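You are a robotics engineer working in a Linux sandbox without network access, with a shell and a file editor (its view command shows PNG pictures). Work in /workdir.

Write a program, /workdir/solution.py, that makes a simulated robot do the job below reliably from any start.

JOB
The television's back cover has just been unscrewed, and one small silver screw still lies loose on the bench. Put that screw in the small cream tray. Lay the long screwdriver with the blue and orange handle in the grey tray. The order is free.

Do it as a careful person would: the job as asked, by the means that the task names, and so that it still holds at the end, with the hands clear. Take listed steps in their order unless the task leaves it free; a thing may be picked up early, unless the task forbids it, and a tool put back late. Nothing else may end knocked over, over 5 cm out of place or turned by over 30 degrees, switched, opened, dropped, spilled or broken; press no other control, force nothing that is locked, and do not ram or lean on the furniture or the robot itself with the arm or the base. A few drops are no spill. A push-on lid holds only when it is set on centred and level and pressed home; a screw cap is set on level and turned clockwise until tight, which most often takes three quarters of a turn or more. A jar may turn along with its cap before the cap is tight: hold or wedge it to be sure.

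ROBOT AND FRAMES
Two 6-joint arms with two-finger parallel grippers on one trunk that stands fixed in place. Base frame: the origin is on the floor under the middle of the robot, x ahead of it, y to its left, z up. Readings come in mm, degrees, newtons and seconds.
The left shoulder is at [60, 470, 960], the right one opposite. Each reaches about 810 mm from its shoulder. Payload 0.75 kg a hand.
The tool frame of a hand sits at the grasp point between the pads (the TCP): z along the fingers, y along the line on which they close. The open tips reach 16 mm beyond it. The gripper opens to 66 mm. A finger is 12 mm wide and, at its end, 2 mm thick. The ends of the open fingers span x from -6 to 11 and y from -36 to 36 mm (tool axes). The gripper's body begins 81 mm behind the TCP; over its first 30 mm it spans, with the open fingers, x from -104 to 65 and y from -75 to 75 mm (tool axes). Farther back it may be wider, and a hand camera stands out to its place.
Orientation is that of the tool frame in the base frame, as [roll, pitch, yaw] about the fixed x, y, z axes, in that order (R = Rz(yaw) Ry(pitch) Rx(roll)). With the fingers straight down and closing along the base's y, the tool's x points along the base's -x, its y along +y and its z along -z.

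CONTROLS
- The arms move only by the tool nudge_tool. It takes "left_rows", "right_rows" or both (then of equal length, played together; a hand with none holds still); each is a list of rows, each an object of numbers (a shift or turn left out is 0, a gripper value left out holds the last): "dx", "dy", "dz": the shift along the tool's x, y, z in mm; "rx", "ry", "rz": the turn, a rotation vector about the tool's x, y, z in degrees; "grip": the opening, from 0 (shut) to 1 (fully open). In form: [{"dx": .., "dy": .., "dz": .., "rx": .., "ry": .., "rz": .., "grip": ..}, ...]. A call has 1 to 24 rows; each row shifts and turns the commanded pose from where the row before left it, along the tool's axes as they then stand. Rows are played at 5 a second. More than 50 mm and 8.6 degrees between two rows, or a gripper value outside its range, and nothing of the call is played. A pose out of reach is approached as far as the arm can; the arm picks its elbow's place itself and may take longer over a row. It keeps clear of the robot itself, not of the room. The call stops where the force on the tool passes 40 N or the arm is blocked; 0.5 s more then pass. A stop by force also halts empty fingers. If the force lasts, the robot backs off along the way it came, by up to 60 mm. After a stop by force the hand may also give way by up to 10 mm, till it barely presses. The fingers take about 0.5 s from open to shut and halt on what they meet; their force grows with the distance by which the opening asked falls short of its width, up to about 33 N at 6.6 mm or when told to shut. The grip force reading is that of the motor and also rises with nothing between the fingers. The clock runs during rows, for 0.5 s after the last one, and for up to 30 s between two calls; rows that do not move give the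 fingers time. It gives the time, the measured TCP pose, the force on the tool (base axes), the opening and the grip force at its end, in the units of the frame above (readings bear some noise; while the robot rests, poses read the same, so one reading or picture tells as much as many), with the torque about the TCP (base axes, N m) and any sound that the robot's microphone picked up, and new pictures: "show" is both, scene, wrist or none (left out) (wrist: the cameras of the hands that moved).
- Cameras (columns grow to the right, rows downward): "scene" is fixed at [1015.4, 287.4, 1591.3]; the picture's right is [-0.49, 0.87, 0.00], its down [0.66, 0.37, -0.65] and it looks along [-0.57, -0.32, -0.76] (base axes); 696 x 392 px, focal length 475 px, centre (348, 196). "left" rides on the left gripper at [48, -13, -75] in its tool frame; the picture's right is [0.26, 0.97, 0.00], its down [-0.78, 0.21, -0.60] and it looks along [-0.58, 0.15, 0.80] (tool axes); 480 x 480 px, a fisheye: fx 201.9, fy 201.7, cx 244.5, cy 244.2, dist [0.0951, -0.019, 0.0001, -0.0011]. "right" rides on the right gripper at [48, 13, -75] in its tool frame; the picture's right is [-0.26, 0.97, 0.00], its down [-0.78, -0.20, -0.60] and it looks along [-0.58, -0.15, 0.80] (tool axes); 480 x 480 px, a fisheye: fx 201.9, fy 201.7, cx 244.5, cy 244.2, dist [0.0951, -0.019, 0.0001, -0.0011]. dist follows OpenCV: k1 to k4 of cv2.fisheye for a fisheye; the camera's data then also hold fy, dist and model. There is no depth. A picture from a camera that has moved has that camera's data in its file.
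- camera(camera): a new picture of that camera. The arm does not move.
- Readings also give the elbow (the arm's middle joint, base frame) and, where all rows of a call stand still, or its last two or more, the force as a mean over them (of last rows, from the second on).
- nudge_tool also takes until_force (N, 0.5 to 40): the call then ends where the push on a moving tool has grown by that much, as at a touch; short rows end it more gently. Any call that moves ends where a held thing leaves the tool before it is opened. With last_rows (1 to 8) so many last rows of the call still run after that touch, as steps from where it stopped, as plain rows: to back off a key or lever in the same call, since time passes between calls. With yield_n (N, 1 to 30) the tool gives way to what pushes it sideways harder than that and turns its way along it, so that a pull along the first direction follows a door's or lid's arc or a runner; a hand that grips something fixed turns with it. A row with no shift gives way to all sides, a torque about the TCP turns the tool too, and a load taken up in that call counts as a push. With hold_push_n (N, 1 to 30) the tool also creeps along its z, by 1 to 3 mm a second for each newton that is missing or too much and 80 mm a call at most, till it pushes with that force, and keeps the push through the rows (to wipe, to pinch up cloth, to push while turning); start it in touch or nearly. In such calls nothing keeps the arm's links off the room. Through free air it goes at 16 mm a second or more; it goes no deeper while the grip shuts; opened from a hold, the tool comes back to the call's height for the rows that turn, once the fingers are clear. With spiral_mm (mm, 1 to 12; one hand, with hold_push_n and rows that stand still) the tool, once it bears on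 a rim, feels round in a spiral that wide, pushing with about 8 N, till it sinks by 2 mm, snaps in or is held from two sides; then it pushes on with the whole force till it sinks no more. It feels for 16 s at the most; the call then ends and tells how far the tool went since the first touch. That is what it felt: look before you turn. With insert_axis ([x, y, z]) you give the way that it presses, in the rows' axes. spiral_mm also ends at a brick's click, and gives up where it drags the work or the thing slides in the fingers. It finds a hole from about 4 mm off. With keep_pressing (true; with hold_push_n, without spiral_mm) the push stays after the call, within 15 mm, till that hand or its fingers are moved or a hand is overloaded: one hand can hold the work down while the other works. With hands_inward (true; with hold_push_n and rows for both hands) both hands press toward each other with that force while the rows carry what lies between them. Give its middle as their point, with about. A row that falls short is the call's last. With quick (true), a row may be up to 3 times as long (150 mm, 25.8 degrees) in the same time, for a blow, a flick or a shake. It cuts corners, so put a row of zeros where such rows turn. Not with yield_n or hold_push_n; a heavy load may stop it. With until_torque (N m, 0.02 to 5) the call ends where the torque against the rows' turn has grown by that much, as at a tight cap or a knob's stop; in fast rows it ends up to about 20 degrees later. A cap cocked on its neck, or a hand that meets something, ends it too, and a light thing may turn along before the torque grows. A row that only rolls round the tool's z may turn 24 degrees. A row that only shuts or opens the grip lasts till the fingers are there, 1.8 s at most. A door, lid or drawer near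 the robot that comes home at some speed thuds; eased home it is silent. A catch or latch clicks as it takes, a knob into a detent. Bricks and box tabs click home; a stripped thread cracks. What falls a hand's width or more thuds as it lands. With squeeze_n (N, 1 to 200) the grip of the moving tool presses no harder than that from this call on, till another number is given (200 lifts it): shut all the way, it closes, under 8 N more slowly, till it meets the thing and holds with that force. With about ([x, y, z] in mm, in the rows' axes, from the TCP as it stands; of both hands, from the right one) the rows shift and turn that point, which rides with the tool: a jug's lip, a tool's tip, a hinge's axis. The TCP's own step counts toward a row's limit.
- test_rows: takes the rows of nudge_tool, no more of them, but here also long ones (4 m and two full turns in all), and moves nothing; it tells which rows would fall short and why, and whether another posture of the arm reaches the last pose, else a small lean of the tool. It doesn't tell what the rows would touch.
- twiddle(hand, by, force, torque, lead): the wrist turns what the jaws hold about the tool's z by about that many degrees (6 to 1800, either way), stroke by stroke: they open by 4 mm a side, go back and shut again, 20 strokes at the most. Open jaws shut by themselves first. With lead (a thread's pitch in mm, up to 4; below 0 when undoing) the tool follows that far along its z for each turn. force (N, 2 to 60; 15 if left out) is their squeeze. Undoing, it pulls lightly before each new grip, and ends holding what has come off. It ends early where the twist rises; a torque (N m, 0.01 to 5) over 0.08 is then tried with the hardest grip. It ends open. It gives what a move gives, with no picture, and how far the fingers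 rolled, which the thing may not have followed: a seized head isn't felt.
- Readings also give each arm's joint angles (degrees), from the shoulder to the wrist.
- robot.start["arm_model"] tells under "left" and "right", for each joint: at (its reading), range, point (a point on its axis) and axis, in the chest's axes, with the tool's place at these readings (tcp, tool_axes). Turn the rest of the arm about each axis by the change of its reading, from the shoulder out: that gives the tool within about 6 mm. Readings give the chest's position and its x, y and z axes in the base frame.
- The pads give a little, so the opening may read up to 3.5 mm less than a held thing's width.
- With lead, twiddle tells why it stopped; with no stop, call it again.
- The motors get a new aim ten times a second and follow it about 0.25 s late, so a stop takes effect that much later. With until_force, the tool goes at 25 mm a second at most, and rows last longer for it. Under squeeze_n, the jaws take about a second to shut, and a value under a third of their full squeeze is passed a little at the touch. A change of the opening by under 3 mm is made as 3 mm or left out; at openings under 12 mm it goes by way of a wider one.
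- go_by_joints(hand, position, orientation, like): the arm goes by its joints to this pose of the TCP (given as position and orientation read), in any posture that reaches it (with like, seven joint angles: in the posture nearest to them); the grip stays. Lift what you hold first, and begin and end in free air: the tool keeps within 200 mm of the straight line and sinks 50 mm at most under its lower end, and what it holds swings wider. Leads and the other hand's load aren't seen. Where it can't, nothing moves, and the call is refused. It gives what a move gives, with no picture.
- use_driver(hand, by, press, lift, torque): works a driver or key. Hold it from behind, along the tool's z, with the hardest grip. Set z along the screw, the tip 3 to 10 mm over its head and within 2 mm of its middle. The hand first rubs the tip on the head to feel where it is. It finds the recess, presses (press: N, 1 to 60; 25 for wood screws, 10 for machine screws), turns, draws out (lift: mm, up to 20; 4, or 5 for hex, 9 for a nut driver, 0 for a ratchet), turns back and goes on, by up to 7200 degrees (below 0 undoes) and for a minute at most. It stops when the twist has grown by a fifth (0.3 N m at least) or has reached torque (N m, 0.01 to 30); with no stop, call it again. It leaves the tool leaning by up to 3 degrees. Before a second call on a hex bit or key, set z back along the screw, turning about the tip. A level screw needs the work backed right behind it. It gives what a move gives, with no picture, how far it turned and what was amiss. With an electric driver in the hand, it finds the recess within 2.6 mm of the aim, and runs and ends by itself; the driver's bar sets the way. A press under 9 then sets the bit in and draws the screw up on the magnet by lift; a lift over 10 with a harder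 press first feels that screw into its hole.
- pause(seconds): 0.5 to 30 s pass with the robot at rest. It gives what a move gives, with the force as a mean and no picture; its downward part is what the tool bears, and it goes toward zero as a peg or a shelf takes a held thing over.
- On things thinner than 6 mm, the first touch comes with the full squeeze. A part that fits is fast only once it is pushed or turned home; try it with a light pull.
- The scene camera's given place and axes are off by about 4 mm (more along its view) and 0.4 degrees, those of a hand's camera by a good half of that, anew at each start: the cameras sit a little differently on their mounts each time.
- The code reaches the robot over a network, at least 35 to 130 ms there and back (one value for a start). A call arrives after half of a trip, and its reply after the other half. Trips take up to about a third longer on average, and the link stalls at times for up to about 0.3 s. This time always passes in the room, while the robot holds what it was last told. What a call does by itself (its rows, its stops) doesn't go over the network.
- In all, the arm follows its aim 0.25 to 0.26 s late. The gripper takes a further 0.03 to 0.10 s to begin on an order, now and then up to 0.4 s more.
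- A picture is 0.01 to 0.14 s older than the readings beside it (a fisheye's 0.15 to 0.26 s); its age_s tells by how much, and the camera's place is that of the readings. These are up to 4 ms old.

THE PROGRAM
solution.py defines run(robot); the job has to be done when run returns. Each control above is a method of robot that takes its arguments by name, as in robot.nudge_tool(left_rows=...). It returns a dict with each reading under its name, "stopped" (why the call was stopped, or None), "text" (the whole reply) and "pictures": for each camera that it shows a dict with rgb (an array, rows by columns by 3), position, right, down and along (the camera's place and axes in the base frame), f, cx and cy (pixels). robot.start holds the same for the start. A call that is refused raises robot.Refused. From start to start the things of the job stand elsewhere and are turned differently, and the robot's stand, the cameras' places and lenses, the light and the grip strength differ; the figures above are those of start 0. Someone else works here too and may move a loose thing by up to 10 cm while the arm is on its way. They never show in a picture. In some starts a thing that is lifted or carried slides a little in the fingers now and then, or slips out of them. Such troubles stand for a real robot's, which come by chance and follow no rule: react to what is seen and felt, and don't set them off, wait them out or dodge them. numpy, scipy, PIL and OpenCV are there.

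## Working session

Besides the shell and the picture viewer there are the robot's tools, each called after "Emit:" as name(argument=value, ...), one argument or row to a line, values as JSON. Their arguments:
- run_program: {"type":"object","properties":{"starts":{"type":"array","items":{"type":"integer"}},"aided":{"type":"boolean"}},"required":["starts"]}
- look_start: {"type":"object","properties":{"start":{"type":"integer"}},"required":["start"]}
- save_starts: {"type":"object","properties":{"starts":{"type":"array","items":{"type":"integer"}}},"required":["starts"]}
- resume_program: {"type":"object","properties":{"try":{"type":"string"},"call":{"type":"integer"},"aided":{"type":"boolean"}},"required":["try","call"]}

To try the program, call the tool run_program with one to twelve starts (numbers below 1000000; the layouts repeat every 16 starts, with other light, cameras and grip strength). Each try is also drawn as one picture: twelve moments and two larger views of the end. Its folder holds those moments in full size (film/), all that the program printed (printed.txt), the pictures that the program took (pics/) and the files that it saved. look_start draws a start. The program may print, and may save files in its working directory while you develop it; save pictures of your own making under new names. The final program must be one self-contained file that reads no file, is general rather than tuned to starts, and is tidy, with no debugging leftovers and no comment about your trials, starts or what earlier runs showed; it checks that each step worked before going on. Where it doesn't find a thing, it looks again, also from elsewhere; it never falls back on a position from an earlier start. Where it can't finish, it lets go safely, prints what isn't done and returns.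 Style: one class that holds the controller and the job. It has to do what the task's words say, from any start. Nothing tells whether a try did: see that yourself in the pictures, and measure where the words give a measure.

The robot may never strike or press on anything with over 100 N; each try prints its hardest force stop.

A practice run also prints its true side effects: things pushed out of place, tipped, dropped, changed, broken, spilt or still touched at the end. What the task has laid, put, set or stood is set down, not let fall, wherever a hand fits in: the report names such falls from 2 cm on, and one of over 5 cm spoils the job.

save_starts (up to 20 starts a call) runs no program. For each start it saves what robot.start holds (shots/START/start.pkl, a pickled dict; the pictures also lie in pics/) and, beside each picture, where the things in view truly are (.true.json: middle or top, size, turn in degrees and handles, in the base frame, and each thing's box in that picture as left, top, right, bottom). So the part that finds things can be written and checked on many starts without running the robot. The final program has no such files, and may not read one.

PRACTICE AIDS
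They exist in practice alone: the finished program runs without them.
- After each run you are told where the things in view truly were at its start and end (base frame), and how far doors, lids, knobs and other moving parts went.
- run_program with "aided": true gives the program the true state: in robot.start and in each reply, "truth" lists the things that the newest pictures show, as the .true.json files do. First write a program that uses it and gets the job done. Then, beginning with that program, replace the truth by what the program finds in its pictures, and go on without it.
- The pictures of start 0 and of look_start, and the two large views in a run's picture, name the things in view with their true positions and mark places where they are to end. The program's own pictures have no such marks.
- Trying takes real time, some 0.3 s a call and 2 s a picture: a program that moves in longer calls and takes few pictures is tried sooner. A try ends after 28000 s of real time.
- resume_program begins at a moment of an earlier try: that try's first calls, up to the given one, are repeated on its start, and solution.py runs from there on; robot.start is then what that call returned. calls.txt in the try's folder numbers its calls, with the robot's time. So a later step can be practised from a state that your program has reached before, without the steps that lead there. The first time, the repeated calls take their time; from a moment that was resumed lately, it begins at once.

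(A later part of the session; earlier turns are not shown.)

```bash
cd /workdir/dev && ls -la && cat build.sh && cat v_geom.py && cat v_screw.py
```

```text
total 192
drwxr-xr-x 2 agent agent  4096 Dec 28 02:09 .
drwxr-xr-x 7 agent agent  4096 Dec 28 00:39 ..
-rwxr-xr-x 1 agent agent   376 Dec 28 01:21 build.sh
-rw-r--r-- 1 agent agent  1918 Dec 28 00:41 common.py
-rw-r--r-- 1 agent agent  2916 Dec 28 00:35 expbase.py
-rw-r--r-- 1 agent agent  3195 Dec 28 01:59 faults.py
-rw-r--r-- 1 agent agent  2946 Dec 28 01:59 faults_body.py
-rw-r--r-- 1 agent agent   249 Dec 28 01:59 faults_keys.py
-rw-r--r-- 1 agent agent  1745 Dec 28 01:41 harness.py
-rw-r--r-- 1 agent agent   707 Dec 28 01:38 lowstat.py
-rw-r--r-- 1 agent agent   750 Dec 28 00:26 t1.py
-rw-r--r-- 1 agent agent  1530 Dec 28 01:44 t10.py
-rw-r--r-- 1 agent agent   717 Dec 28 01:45 t11.py
-rw-r--r-- 1 agent agent  2255 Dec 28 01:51 t12.py
-rw-r--r-- 1 agent agent  1013 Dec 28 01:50 t13.py
-rw-r--r-- 1 agent agent  1247 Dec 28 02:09 t14.py
-rw-r--r-- 1 agent agent   809 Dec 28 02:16 t15.py
-rw-r--r-- 1 agent agent   764 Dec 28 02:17 t16.py
-rw-r--r-- 1 agent agent   689 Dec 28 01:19 t17.py
-rw-r--r-- 1 agent agent   893 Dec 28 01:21 t18.py
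-rw-r--r-- 1 agent agent   604 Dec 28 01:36 t19.py
-rw-r--r-- 1 agent agent   927 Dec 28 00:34 t2.py
-rw-r--r-- 1 agent agent   537 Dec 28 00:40 t3.py
-rw-r--r-- 1 agent agent  1087 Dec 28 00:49 t4.py
-rw-r--r-- 1 agent agent   808 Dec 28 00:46 t5.py
-rw-r--r-- 1 agent agent  1017 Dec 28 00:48 t6.py
-rw-r--r-- 1 agent agent  1607 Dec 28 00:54 t7.py
-rw-r--r-- 1 agent agent  1001 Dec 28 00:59 t8.py
-rw-r--r-- 1 agent agent   510 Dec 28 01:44 t9.py
-rwxr-xr-x 1 agent agent   204 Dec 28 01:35 tr.sh
-rw-r--r-- 1 agent agent 19624 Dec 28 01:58 v_ctrl.py
-rw-r--r-- 1 agent agent 18087 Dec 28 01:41 v_ctrl_old.py
-rw-r--r-- 1 agent agent  5414 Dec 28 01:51 v_driver.py
-rw-r--r-- 1 agent agent  7832 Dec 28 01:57 v_geom.py
-rw-r--r-- 1 agent agent  3239 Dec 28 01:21 v_screw.py
-rw-r--r-- 1 agent agent  9074 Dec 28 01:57 v_tray.py
#!/bin/bash
cd /workdir/dev
{ cat v_geom.py; for f in v_tray v_driver v_screw v_ctrl; do sed '1,/^#CUT/d' $f.py; done; [ "$1" = final ] || cat harness.py $2; } > ../solution.py
python -c "import ast;ast.parse(open('/workdir/solution.py').read())"; python -m pyflakes ../solution.py 2>/dev/null; awk 'length>100{print FILENAME": "FNR" long"}' ../solution.py | head -${LONG:-0}
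"""Puts the loose screw in the cream tray and lays the long screwdriver in the grey tray.

Everything is found with the hand cameras and looked at again from close by before it is touched.
Lengths are in mm and angles in degrees; points are in the base frame.
"""
from types import SimpleNamespace

import cv2
import numpy as np
from scipy import ndimage
from scipy.optimize import least_squares
from scipy.spatial.transform import Rotation

BENCH = 720.0
UP = np.array([0.0, 0.0, 1.0])
FINGERS_DOWN = np.diag([-1.0, 1.0, -1.0])
TIP_REACH = 16.0
FULL_OPENING = 66.0

# Corners of a finger in tool axes: half width, distance from its inner face, z.
FINGER = [(8, -1.5, 19), (8, 4, 19), (24, -1.5, -36), (26, 27, -35), (17, -1.5, -62), (26, 27, -62)]

WALL = 4.0
TRAY_FLOOR = 3.0
# Half the outer size, the height, and the range of log brightness against the bench.
GREY_TRAY = SimpleNamespace(name="grey tray", half=np.array([131.0, 91.0]), height=49.5,
                            brightness=(-0.5, 0.08))
CREAM_TRAY = SimpleNamespace(name="cream tray", half=np.array([55.0, 40.0]), height=18.0,
                             brightness=(0.06, 1.2))

DRIVER_LENGTH = 261.0
HANDLE_RADIUS = 14.5
# The handle as a row of balls: their distances from the butt, and their radii.
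HANDLE_STATIONS = np.arange(11.0, 100.1, 1.0)
HANDLE_RADII = np.interp(HANDLE_STATIONS, [11, 22, 33, 46, 59, 73, 86, 100],
                         [13.8, 14.6, 15.1, 14.9, 12.9, 11.0, 12.6, 13.9])


# ---------------------------------------------------------------- geometry

def turn(vector):
    """The matrix of a rotation vector."""
    return Rotation.from_rotvec(vector, degrees=True).as_matrix()


def heading(angle):
    """The level unit vector at this angle from the base's x."""
    return np.array([np.cos(np.radians(angle)), np.sin(np.radians(angle)), 0.0])


def angle_of(vector):
    return float(np.degrees(np.arctan2(vector[1], vector[0])))


def wrap(angle, period=360.0):
    return (angle + period / 2) % period - period / 2


def unit(vectors):
    return vectors / np.linalg.norm(vectors, axis=-1, keepdims=True)


def swing(start, end):
    """The shortest rotation vector that takes one unit vector to another."""
    axis = np.cross(start, end)
    size = np.linalg.norm(axis) + 1e-12
    return axis / size * np.degrees(np.arctan2(size, start @ end))


def hand_frame(reply, hand):
    """Position and axes of a hand's TCP, as read."""
    axes = Rotation.from_euler("xyz", reply[hand + "_orientation"], degrees=True)
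    return np.array(reply[hand + "_position"], float), axes.as_matrix()


def make_pose(position, yaw, lean=(0.0, 0.0)):
    """A pose: the TCP's position, the hand's yaw, and its lean about the base's x and y.

    With no lean the fingers point down, and the hand's camera looks ahead along the yaw."""
    return np.array([*position, yaw, *lean[:2]], float)


def above(spot, height, yaw, beyond=0.0):
    """A pose over a spot; from a little beyond it, more of it is seen clear of the fingers."""
    return make_pose(np.r_[spot[:2], height] + beyond * heading(yaw), yaw)


def at_height(pose, height):
    return make_pose([*pose[:2], height], pose[3], pose[4:])


def raised(pose, by):
    return at_height(pose, pose[2] + by)


def axes_of(pose):
    return turn([*pose[4:], 0.0]) @ turn(UP * pose[3]) @ FINGERS_DOWN


def pose_of(position, axes):
    lean = swing(-UP, axes[:, 2])
    return make_pose(position, angle_of(-axes[:, 0] @ turn(lean)), lean)


def row_between(start, end):
    """The row that takes a hand from one pose to another."""
    axes = axes_of(start)
    rotation = Rotation.from_matrix(axes.T @ axes_of(end)).as_rotvec(degrees=True)
    values = [*(end[:3] - start[:3]) @ axes, *rotation]
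    return dict(zip(("dx", "dy", "dz", "rx", "ry", "rz"), map(float, values)))


# ----------------------------------------------------------------- cameras

def make_view(reply, hand):
    """A hand's picture with its camera's pose and a mask of the pixels that show the room."""
    picture = reply["pictures"][hand]
    rgb = np.ascontiguousarray(picture["rgb"], np.uint8)
    tcp, tool = hand_frame(reply, hand)
    view = SimpleNamespace(
        rgb=rgb, tones=tones(rgb), clear=np.ones(rgb.shape[:2], np.uint8),
        tcp=tcp, tool=tool, position=np.array(picture["position"], float),
        axes=np.array([picture["right"], picture["down"], picture["along"]], float).T,
        focal=np.array([picture["f"], picture["fy"]]), dist=picture["dist"],
        centre=np.array([picture["cx"], picture["cy"]]))
    mask_gripper(view, reply[hand + "_gripper_width"])
    return view


def mask_gripper(view, opening):
    """Takes the gripper and the fisheye's dark border out of a view's mask."""
    rows, columns = view.clear.shape
    pixels = np.dstack(np.meshgrid(np.arange(columns), np.arange(rows)))
    radius = np.linalg.norm(pixels - [columns / 2, rows / 2], axis=-1)
    view.clear[radius > min(rows, columns) / 2 - 6] = 0
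    view.clear[rays(view, pixels) @ view.tool[:, 2] < 0.2] = 0
    for side in (-1, 1):
        corners = np.array([[sign * x, side * (opening / 2 + y), z]
                            for x, y, z in FINGER for sign in (-1, 1)])
        chords = np.linspace(corners[:, None], corners[None], 12).reshape(-1, 3)
        outline = project(view, chords @ view.tool.T + view.tcp)
        cv2.fillConvexPoly(view.clear, cv2.convexHull(outline.astype(np.int32)), 0)


def tilted(view, vector):
    """The view of a hand that truly stands turned by this rotation vector about its TCP."""
    error = turn(vector)
    return SimpleNamespace(**{**vars(view), "axes": error @ view.axes, "tool": error @ view.tool,
                              "position": view.tcp + error @ (view.position - view.tcp)})


def bend(view, angle):
    """The fisheye's picture radius, in focal lengths, for an angle off its axis in radians."""
    return angle * np.polyval([*view.dist[::-1], 1.0], angle ** 2)


def project(view, points):
    """Pixels of points."""
    local = (points - view.position) @ view.axes
    radius = np.maximum(np.hypot(local[..., 0], local[..., 1]), 1e-9)
    scale = bend(view, np.minimum(np.arctan2(radius, local[..., 2]), 1.7)) / radius
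    return local[..., :2] * scale[..., None] * view.focal + view.centre


def rays(view, pixels):
    """Unit vectors from the camera through pixels."""
    flat = (np.asarray(pixels, float) - view.centre) / view.focal
    radius = np.maximum(np.linalg.norm(flat, axis=-1), 1e-9)
    angles = np.linspace(0, 1.7, 400)
    depth = radius / np.tan(np.interp(radius, bend(view, angles), angles))
    return unit(np.concatenate([flat, depth[..., None]], axis=-1)) @ view.axes.T


def on_level(view, pixels, height):
    """The points at this height that pixels show."""
    direction = rays(view, pixels)
    reach = (height - view.position[2]) / np.minimum(direction[..., 2], -1e-3)
    return view.position + direction * reach[..., None]


def sample(image, pixels):
    """An image's values at a 2-D array of pixels; zero outside it."""
    pixels = np.clip(pixels, -9, 9999).astype(np.float32)
    return cv2.remap(image, pixels[..., 0], pixels[..., 1], cv2.INTER_LINEAR)


def level_grid(middle, reach, step, height):
    """A level square of points, with x along the columns and y along the rows."""
    offsets = np.arange(-reach, reach, step)
    x, y = np.meshgrid(middle[0] + offsets, middle[1] + offsets)
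    return np.dstack([x, y, np.full(x.shape, height)])


def tones(rgb):
    """Per pixel: log brightness, log of blue over red, and log of green over the two."""
    red, green, blue = np.log(rgb.astype(np.float32) + 12).transpose(2, 0, 1)
    return np.dstack([(red + green + blue) / 3, blue - red, green - (red + blue) / 2])


def blur(image, sigma):
    return cv2.GaussianBlur(image, (0, 0), sigma)
from v_driver import *
#CUT


# ------------------------------------------------------------------- screw

def measure_mark(marks, change, image, clear, step):
    """Shape and contrast of the mark in the middle of a window, or None if it is partly hidden."""
    middle = len(marks) // 2
    core = np.s_[middle - 5:middle + 6, middle - 5:middle + 6]
    peak = marks[core].max()
    labels, _ = ndimage.label(ndimage.binary_closing(marks > 0.4 * peak))
    blob = (labels == labels[core].flat[marks[core].argmax()]) & (labels > 0)
    gap = ndimage.distance_transform_edt(~blob) * step
    ring = (gap > 3.5) & (gap < 7)
    if blob.sum() < 10 or not ring.any() or not clear[gap < 1].all() or clear[ring].mean() < 0.6:
        return None
    ring &= clear
    offsets = (np.dstack(np.indices(marks.shape)[::-1]) - middle) * step
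    axes = np.linalg.eigh(np.cov(offsets[blob].T))[1]
    across, along = (offsets[blob] @ axes).T
    length = np.ptp(along) + step
    plane = np.c_[offsets[ring], np.ones(ring.sum())]
    ground = image[ring]
    uneven = ground[:, 0] - plane @ np.linalg.lstsq(plane, ground[:, 0], rcond=None)[0]
    return SimpleNamespace(
        offset=axes @ [across.mean(), (along.min() + along.max()) / 2], yaw=angle_of(axes[:, 1]),
        length=length, width=blob.sum() * step ** 2 / length, peak=peak, busy=uneven.std() / peak,
        colour=np.abs(change[blob][:, 1:].mean(axis=0)).sum(), ground=ground.mean(axis=0))


def see_screws(view, middle, reach, tray_place):
    """Marks within reach of a point that may be the screw, the likeliest first.

    The screw is a short, dark, colourless dash on plain ground. A mark's doubt tells how far it
    is from that, in units of the usual spread."""
    step, half = 0.7, 30
    grid = level_grid(middle, reach + half * step + 2, step, BENCH + 3)
    pixels = project(view, grid)
    clear = sample(view.clear, pixels) > 0
    image = blur(sample(view.tones, pixels), 0.8)
    coded = image * 80 + np.float32([-195, 128, 128])
    change = (coded - cv2.medianBlur(coded.clip(0, 255).astype(np.uint8), 27)) / 80
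    marks = blur(np.maximum(-change[..., 0], 0.8 * change[..., 0]), 1.2) * clear
    crest = blur(marks, 3.0)
    crest[np.linalg.norm(grid[..., :2] - middle[:2], axis=2) > reach] = 0
    bench = np.median(view.tones[view.clear > 0], axis=0)
    found = []
    for row, column in np.argwhere((crest == ndimage.maximum_filter(crest, 21)) & (crest > 0.06)):
        window = np.s_[row - half:row + half + 1, column - half:column + half + 1]
        mark = measure_mark(marks[window], change[window], image[window], clear[window], step)
        if mark is None:
            continue
        mark.position = grid[row, column] + [*mark.offset, 0.0]
        mark.in_tray = room_in(CREAM_TRAY, tray_place, mark.position) > 0
        brightness, blueness, _ = mark.ground - bench
        mark.doubt = np.linalg.norm([
            (mark.length - 17) / 2.5, (mark.width - 4.6) / 1.2, np.log(mark.peak / 0.48) / 0.3,
            mark.busy / 0.07, mark.colour / 0.05, min(0.0, brightness + 0.35) / 0.15,
            (blueness - 0.06) / 0.06 if mark.in_tray else blueness / 0.04])
        found.append(mark)
    return sorted(found, key=lambda mark: mark.doubt)
```

```bash
cd /workdir/dev && cat v_ctrl.py
```

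```text
from v_screw import *
#CUT


# --------------------------------------------------------------- the robot

# Poses from which each hand looks over its side of the bench, well above what lies there.
SURVEYS = {
    "left": [make_pose([340, 420, 950], 0), make_pose([470, 500, 920], 0),
             make_pose([330, 560, 900], 0), make_pose([570, 570, 920], 0),
             make_pose([260, 330, 920], 0)],
    "right": [make_pose([400, -340, 980], 90), make_pose([480, -460, 980], 90),
              make_pose([280, -100, 980], 90), make_pose([330, -260, 950], 60)],
}
GOES = 8
ON_BENCH = BENCH + TIP_REACH
MOST_FRICTION = 10.0
# The pads take the handle this far from its butt, with its axis this far beyond the TCP.
GRIP_STATION = 48.0
GRIP_DEPTH = 7.0


class BenchWorker:
    """Moves the hands and does the two parts of the job.

    A step that does not work out raises a RuntimeError; the part then begins with a new look."""

    def __init__(self, robot):
        self.robot = robot
        self.reply = robot.start
        self.tilts = {"left": np.zeros(2), "right": np.zeros(2)}
        # The hands that may do the present part, and the one at work.
        self.hands, self.hand = [], None
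        # The tray of the present part, and its place (x, y, yaw) as last seen.
        self.tray, self.place = None, None
        # The width of what is held, and the pose in which it was taken.
        self.held_width, self.picked_at = None, None
        # How often the hand has gone down for the thing, and whether it has fallen since.
        self.picks, self.fell = 0, False

    # Readings

    def pose(self):
        """The working hand's pose, corrected by the tilt that its pictures have shown."""
        pose = pose_of(*hand_frame(self.reply, self.hand))
        pose[3] = self.reachable_yaw(pose)
        pose[4:] += self.tilts[self.hand]
        return pose

    def reachable_yaw(self, pose):
        """A pose's yaw, counted so that no turn leads through the stop of the wrist."""
        outward = angle_of(pose[:3] - self.robot.start["arm_model"][self.hand]["point"][0])
        return outward + wrap(pose[3] - outward)

    def width(self):
        return self.reply[self.hand + "_gripper_width"]

    def push(self):
        return self.reply[self.hand + "_force"][2]

    def likely_spots(self):
        """Where a thing that has been in the hand is looked for first."""
        return [] if self.picked_at is None else [self.pose(), self.picked_at]

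    # Moves

    def play(self, rows, show="none"):
        """Plays rows, and checks that they were not stopped and that a held thing is still held."""
        for first in range(0, len(rows), 24):
            self.reply = self.robot.nudge_tool(show=show,
                                               **{self.hand + "_rows": rows[first:first + 24]})
            if self.held_width and self.width() < min(0.5 * self.held_width, self.held_width - 1):
                self.held_width, self.fell = None, True
                raise RuntimeError("the held thing slipped out")
            if self.reply["stopped"]:
                raise RuntimeError(self.reply["stopped"])

    def step(self, goal, pace, rest=1):
        """Commands the change from the measured pose to a goal, at so many mm a row."""
        start = self.pose()
        change = make_pose(goal[:3], self.reachable_yaw(goal), goal[4:]) - start
        start[4:] -= self.tilts[self.hand]
        turning = abs(change[3]) + np.linalg.norm(change[4:])
        count = int(max(np.linalg.norm(change[:3]) / pace, turning / min(pace / 3, 7.5))) + 1
        poses = np.linspace(start, start + change, count + 1)
        self.play([row_between(*pair) for pair in zip(poses, poses[1:])] + [{"dz": 0.0}] * rest)

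    def move(self, goal, pace=30.0, within=12.0):
        """Goes to a pose; friction leaves the hand short of it, so what is left is made up."""
        for _ in range(3):
            self.step(goal, pace)
            miss = np.linalg.norm(goal[:3] - self.pose()[:3])
            if miss < within:
                return
        if miss > within + 10:
            raise RuntimeError("a pose is out of reach")

    def rise(self, height):
        """Goes straight up to at least this height."""
        if self.pose()[2] < height:
            self.move(at_height(self.pose(), height), pace=12.0, within=8.0)

    def travel(self, goal):
        """Goes to a pose in free air by way of the greater of the two heights."""
        self.rise(min(goal[2], BENCH + 170) - 10)
        pace = 15.0 if self.held_width else 30.0
        if self.pose()[2] > goal[2] + 30:
            self.move(at_height(goal, min(self.pose()[2], goal[2] + 70)), pace, within=30.0)
        self.move(goal, pace)

    def within_reach(self, goal, slack=0.0):
        """The nearest pose to an upright one that keeps the arm clear of the robot's body.

        The hand leans outward about its tips, and these may move outward by the slack."""
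        for lean in (0.0, 8.0, 16.0, 24.0, 32.0):
            shift = TIP_REACH * np.sin(np.radians(lean)) + min(slack, lean)
            pose = make_pose(goal[:3] + [shift, 0.0, 0.0], goal[3], [0.0, lean])
            row = row_between(self.pose(), raised(pose, -10.0))
            if "fall short" not in self.robot.test_rows(**{self.hand + "_rows": [row]})["text"]:
                return pose
        raise RuntimeError("a pose is out of reach")

    def lower(self, goal, deeper=0.0):
        """Sinks to a pose, and so much deeper in short steps, till the hand bears on something.

        Gives how far above the pose it ends. Friction reads as a push too, so a touch is told by
        how much the push has grown since the hand last sank freely."""
        free, lag = MOST_FRICTION, 0.0
        while lag < 35.0 and self.pose()[2] > goal[2] - deeper + 0.7:
            here = self.pose()
            left = here[2] - goal[2]
            stride = min(np.clip(left - 3, 2.0, 6.0), left + deeper)
            aim = here + (0.6 if left > 3.5 else 0.0) * wrap(goal - here)
            self.step(at_height(aim, here[2] - stride), 4.0, rest=0)
            short = stride - (here[2] - self.pose()[2])
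            lag += short
            held_back = short > min(0.7 * stride, 3.5)
            if self.push() - free > (9.0 if not held_back else 6.0 if left > 6 else 2.5):
                self.ease()
                break
            if not held_back:
                free = min(self.push(), free + 1.0)
        return self.pose()[2] - goal[2]

    def ease(self):
        """Takes the hand's load off what it bears on, without lifting it clear."""
        height = self.pose()[2]
        for _ in range(8):
            if self.push() < -2.5 or self.pose()[2] > height + 0.25:
                return
            self.step(raised(self.pose(), np.clip(self.push() / 3 + 1, 1.5, 4.0)), 4.0, rest=0)

    def open(self, width):
        self.held_width = None
        self.play([{"grip": float(min(width / FULL_OPENING, 1.0))}, {"dz": 0.0}])

    def grasp(self, narrowest, widest):
        """Shuts the fingers and checks that what they hold has the width that it should have."""
        opening = self.width()
        self.attempt(self.play, [{"grip": 0.0}, {"dz": 0.0}, {"dz": 0.0}])
        width = self.width()
        if not narrowest < width < widest or self.reply[self.hand + "_gripper_force"] < 5:
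            self.open(opening)
            raise RuntimeError(f"the fingers shut to {width:.1f} mm")
        self.held_width, self.picked_at = width, self.pose()

    def look(self):
        """A view from the working hand once it is at rest."""
        self.play([{"dz": 0.0}], show="wrist")
        return tilted(make_view(self.reply, self.hand), [*self.tilts[self.hand], 0.0])

    def look_from(self, pose):
        self.travel(pose)
        return self.look()

    # Trays

    def note_tray(self, view):
        """Takes the tray's place from a view, and gives the view set right by it, or None.

        The large tray also tells the hand's true tilt well enough to keep it."""
        if self.held_width and self.tray is GREY_TRAY:
            mask_handle(view, view.tcp[2] - GRIP_DEPTH)
        fit = see_tray(view, self.tray, self.place)
        if fit is None:
            return None
        self.place = fit.place
        if self.tray is GREY_TRAY:
            self.tilts[self.hand] = np.clip(self.tilts[self.hand] + fit.tilt, -7, 7)
        return tilted(view, [*fit.tilt, 0.0])

    def check_tray(self):
        """Whether the tray is seen from right above its place."""
        pose = above(self.place, BENCH + 100 + 1.6 * self.tray.height, SURVEYS[self.hand][0][3], 35)
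        return self.note_tray(self.look_from(pose)) is not None

    def find_tray(self):
        """Looks for the tray till a hand sees it from right above; that hand does the work."""
        if len(self.hands) == 1 and self.check_tray():
            return
        for hand in self.hands:
            self.hand = hand
            for pose in SURVEYS[hand]:
                if self.note_tray(self.look_from(pose)) and self.check_tray():
                    self.hands = [hand]
                    return
            self.travel(SURVEYS[hand][0])
        raise RuntimeError(f"the {self.tray.name} was not found")

    # The screw

    def screw_yaw(self, mark):
        """The hand's yaw that puts the fingers at the screw's sides, or by turns at its ends."""
        now = self.pose()[3]
        yaw = now + wrap(mark.yaw + (90.0 if self.picks % 3 == 2 else 0.0) - now, 180)
        return yaw if abs(yaw) < 110 else wrap(yaw, 180)

    def find_screw(self, spots):
        """Looks at these spots, then all over; ends with the hand above the screw."""
        poses = [above(spot, BENCH + 130, 0.0, 20.0) for spot in spots] + SURVEYS[self.hand]
        for limit in (2.8, 3.6):
            for pose in poses:
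                view = self.look_from(pose)
                marks = [mark for mark in see_screws(view, view.tcp, 260, self.place)
                         if mark.doubt < limit + 0.9 and (self.picks or not mark.in_tray)]
                for mark in marks[:2]:
                    view = self.look_from(above(mark.position, BENCH + 85, self.screw_yaw(mark)))
                    close = see_screws(view, mark.position, 120, self.place)
                    if close and close[0].doubt < limit:
                        return close[0]
        raise RuntimeError("the screw was not found")

    def pick_screw(self, mark):
        self.open(30.0)
        for _ in range(4):
            hover = above(mark.position, ON_BENCH + 36, self.screw_yaw(mark))
            self.move(hover, pace=12.0, within=5.0)
            marks = see_screws(self.look(), mark.position, 25, self.place)
            if not marks or marks[0].doubt > 5.5:
                raise RuntimeError("the screw is no longer in its place")
            mark = marks[0]
            goal = above(mark.position, ON_BENCH, self.screw_yaw(mark))
            if np.linalg.norm(goal[:2] - self.pose()[:2]) < 9 and abs(goal[3] - hover[3]) < 20:
                break
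        self.picks += 1
        goal = self.within_reach(goal)
        self.move(raised(goal, 24), pace=6.0, within=4.0)
        if self.lower(goal, deeper=6.0) > 4.0:
            raise RuntimeError("the fingers met something above the screw")
        self.grasp(0.8, 20.0)

    def place_screw(self):
        carry = ON_BENCH + CREAM_TRAY.height + 28
        self.rise(carry)
        if self.note_tray(self.look_from(above(self.place, carry, 0.0, 42.0))) is None:
            self.find_tray()
        goal = above(self.place, self.picked_at[2] + TRAY_FLOOR + 2, 0.0)
        goal = self.within_reach(goal, slack=12.0)
        self.travel(at_height(goal, carry))
        self.move(at_height(goal, carry - 16), pace=6.0, within=4.0)
        if self.lower(goal) > 6.0:
            raise RuntimeError("the fingers met something above the tray's floor")
        self.open(self.held_width + 12)

    def put_screw(self):
        """One go at the screw, from wherever things stand; gives whether it is in its tray."""
        if not self.held_width:
            spots = self.likely_spots()
            self.find_tray()
            mark = self.find_screw(spots)
            if mark.in_tray:
                return True
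            self.pick_screw(mark)
        self.place_screw()
        view = self.note_tray(self.look_from(above(self.place, BENCH + 100, 0.0, 25.0)))
        marks = see_screws(view, self.place, 60, self.place) if view else []
        return any(mark.in_tray and mark.doubt < 3.0 for mark in marks)

    # The screwdriver

    def see_loose_driver(self, view):
        """The screwdriver on the bench, or at the tray, where it may be propped on the rim."""
        driver = see_driver(view, BENCH + HANDLE_RADIUS, freedom=1.0)
        if driver:
            points = driver.butt + np.outer(np.linspace(0, DRIVER_LENGTH, 9), driver.axis)
            if max(room_in(GREY_TRAY, self.place, point) for point in points) > -10:
                return see_driver(view, BENCH + TRAY_FLOOR + HANDLE_RADIUS, freedom=5.0)
        return driver

    def lies_in_tray(self, driver):
        """Whether the screwdriver lies between the tray's walls, and flat on its floor."""
        ends = driver.butt + np.outer([0.0, DRIVER_LENGTH], driver.axis)
        return room_in(GREY_TRAY, self.place, ends) > -6.0 and abs(driver.pitch) < 4.0

    def free_side(self, driver):
        """The side of the handle that has room: the tray's middle in it, else the robot's side."""
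        spot = driver.butt + GRIP_STATION * driver.axis
        towards = self.place[:2] if room_in(GREY_TRAY, self.place, spot) > 0 else np.zeros(2)
        side = unit(np.cross(UP, driver.axis))
        return side if side[:2] @ (towards - spot[:2]) > 0 else -side

    def find_driver(self, spots):
        """Looks from here, at these spots, then all over; ends above the screwdriver's handle."""
        poses = [self.pose()] + [above(spot, BENCH + 180, spot[3]) for spot in spots]
        for pose in poses + SURVEYS[self.hand]:
            driver = self.see_loose_driver(self.look_from(pose))
            if driver:
                spot = driver.butt + GRIP_STATION * driver.axis + 15 * self.free_side(driver)
                view = self.look_from(above(spot, BENCH + 170, angle_of(driver.axis)))
                driver = self.see_loose_driver(view)
                if driver:
                    return driver
        raise RuntimeError("the screwdriver was not found")

    def grasp_pose(self, driver):
        """The pose with the handle between the pads, leaning to its free side."""
        fingers = -unit(UP + np.tan(np.radians(11)) * self.free_side(driver))
        fingers = unit(fingers - (fingers @ driver.axis) * driver.axis)
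        axes = np.c_[-driver.axis, np.cross(driver.axis, fingers), fingers]
        return pose_of(driver.butt + GRIP_STATION * driver.axis - GRIP_DEPTH * fingers, axes)

    def pick_driver(self, driver):
        self.fell = False
        self.open(48.0)
        for _ in range(4):
            hover = raised(self.grasp_pose(driver), 52)
            self.move(raised(hover, 25), pace=20.0)
            self.move(hover, pace=10.0, within=5.0)
            driver = self.see_loose_driver(self.look())
            if driver is None:
                raise RuntimeError("the screwdriver is no longer in its place")
            goal = self.grasp_pose(driver)
            if np.linalg.norm(goal[:2] - hover[:2]) < 12 and abs(wrap(goal[3] - hover[3])) < 6:
                break
        self.picks += 1
        goal[2] = max(goal[2], ON_BENCH + 5)
        self.move(raised(goal, 38), pace=6.0, within=4.0)
        if self.lower(goal) > 5.0:
            raise RuntimeError("the fingers met something above the handle")
        self.grasp(20.0, 35.0)

    def plan_laying(self, over_tray):
        """The pose that lays the screwdriver down, from how it sits in the hand just now."""
        view = self.look()
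        driver = see_driver(view, view.tcp[2] - GRIP_DEPTH, freedom=4.0)
        if driver is None:
            raise RuntimeError("the screwdriver is not seen in the hand")
        butt, axis = (driver.butt - view.tcp) @ view.tool, driver.axis @ view.tool
        if over_tray and self.note_tray(view) is None:
            self.find_tray()
        return laying_pose(self.place, butt, axis, self.pose()[3])

    def place_driver(self):
        rim = ON_BENCH + GREY_TRAY.height
        self.rise(rim + 55)
        goal = self.plan_laying(over_tray=False)
        for _ in range(5):
            self.travel(at_height(goal, rim + 55))
            goal = self.plan_laying(over_tray=True)
            miss = goal - self.pose()
            if np.linalg.norm(miss[:2]) < 12 and np.abs(wrap(miss[3:])).max() < 5:
                break
        self.move(at_height(goal, rim + 12), pace=6.0, within=4.0)
        if self.lower(goal, deeper=8.0) > 10.0:
            raise RuntimeError("the hand met something above the tray's floor")
        self.open(self.held_width + 12)

    def lay_driver(self):
        """One go at the screwdriver, from wherever things stand; gives whether it is in its tray.

        If it has fallen into the tray, it is taken up once more and laid down properly."""
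        if not self.held_width:
            spots = self.likely_spots()
            self.find_tray()
            driver = self.find_driver(spots)
            if self.lies_in_tray(driver) and not self.fell:
                return True
            self.pick_driver(driver)
        self.place_driver()
        view = self.note_tray(self.look_from(above(self.pose(), BENCH + 160, self.pose()[3])))
        driver = view and self.see_loose_driver(view)
        return bool(driver) and self.lies_in_tray(driver)

    # The job

    def attempt(self, action, *arguments):
        """Runs an action, and gives None if it does not work out."""
        try:
            return action(*arguments)
        except (RuntimeError, self.robot.Refused) as problem:
            print(f"Setback: {problem}")
            return None

    def put_back(self):
        """Sets the held thing down where it was picked up."""
        self.travel(raised(self.picked_at, 100))
        self.move(raised(self.picked_at, 60), pace=6.0, within=4.0)
        self.lower(self.picked_at, deeper=3.0)
        self.open(self.held_width + 12)

    def withdraw(self, height):
        """Lifts the hand clear, and opens it if it is empty."""
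        self.rise(height)
        if not self.held_width:
            self.open(FULL_OPENING)

    def do_part(self, go, tray, hands):
        """Has goes at one part of the job till it is seen to be done, and clears the hand away."""
        self.hands, self.tray, self.place = hands, tray, None
        self.picked_at, self.picks, self.fell = None, 0, False
        for _ in range(GOES):
            done = self.attempt(go)
            if done:
                break
            self.attempt(self.withdraw, ON_BENCH + tray.height + 30)
        if self.held_width:
            self.attempt(self.put_back)
        self.attempt(self.withdraw, BENCH + 180)
        return done

    def work(self):
        for thing, go, tray, hands in (
                ("screw", self.put_screw, CREAM_TRAY, ["left", "right"]),
                ("screwdriver", self.lay_driver, GREY_TRAY, ["right", "left"])):
            if self.do_part(go, tray, hands):
                print(f"Done: the {thing} is in the {tray.name}.")
            else:
                print(f"Not done: the {thing} is not seen in the {tray.name}.")


def run(robot):
    BenchWorker(robot).work()
```

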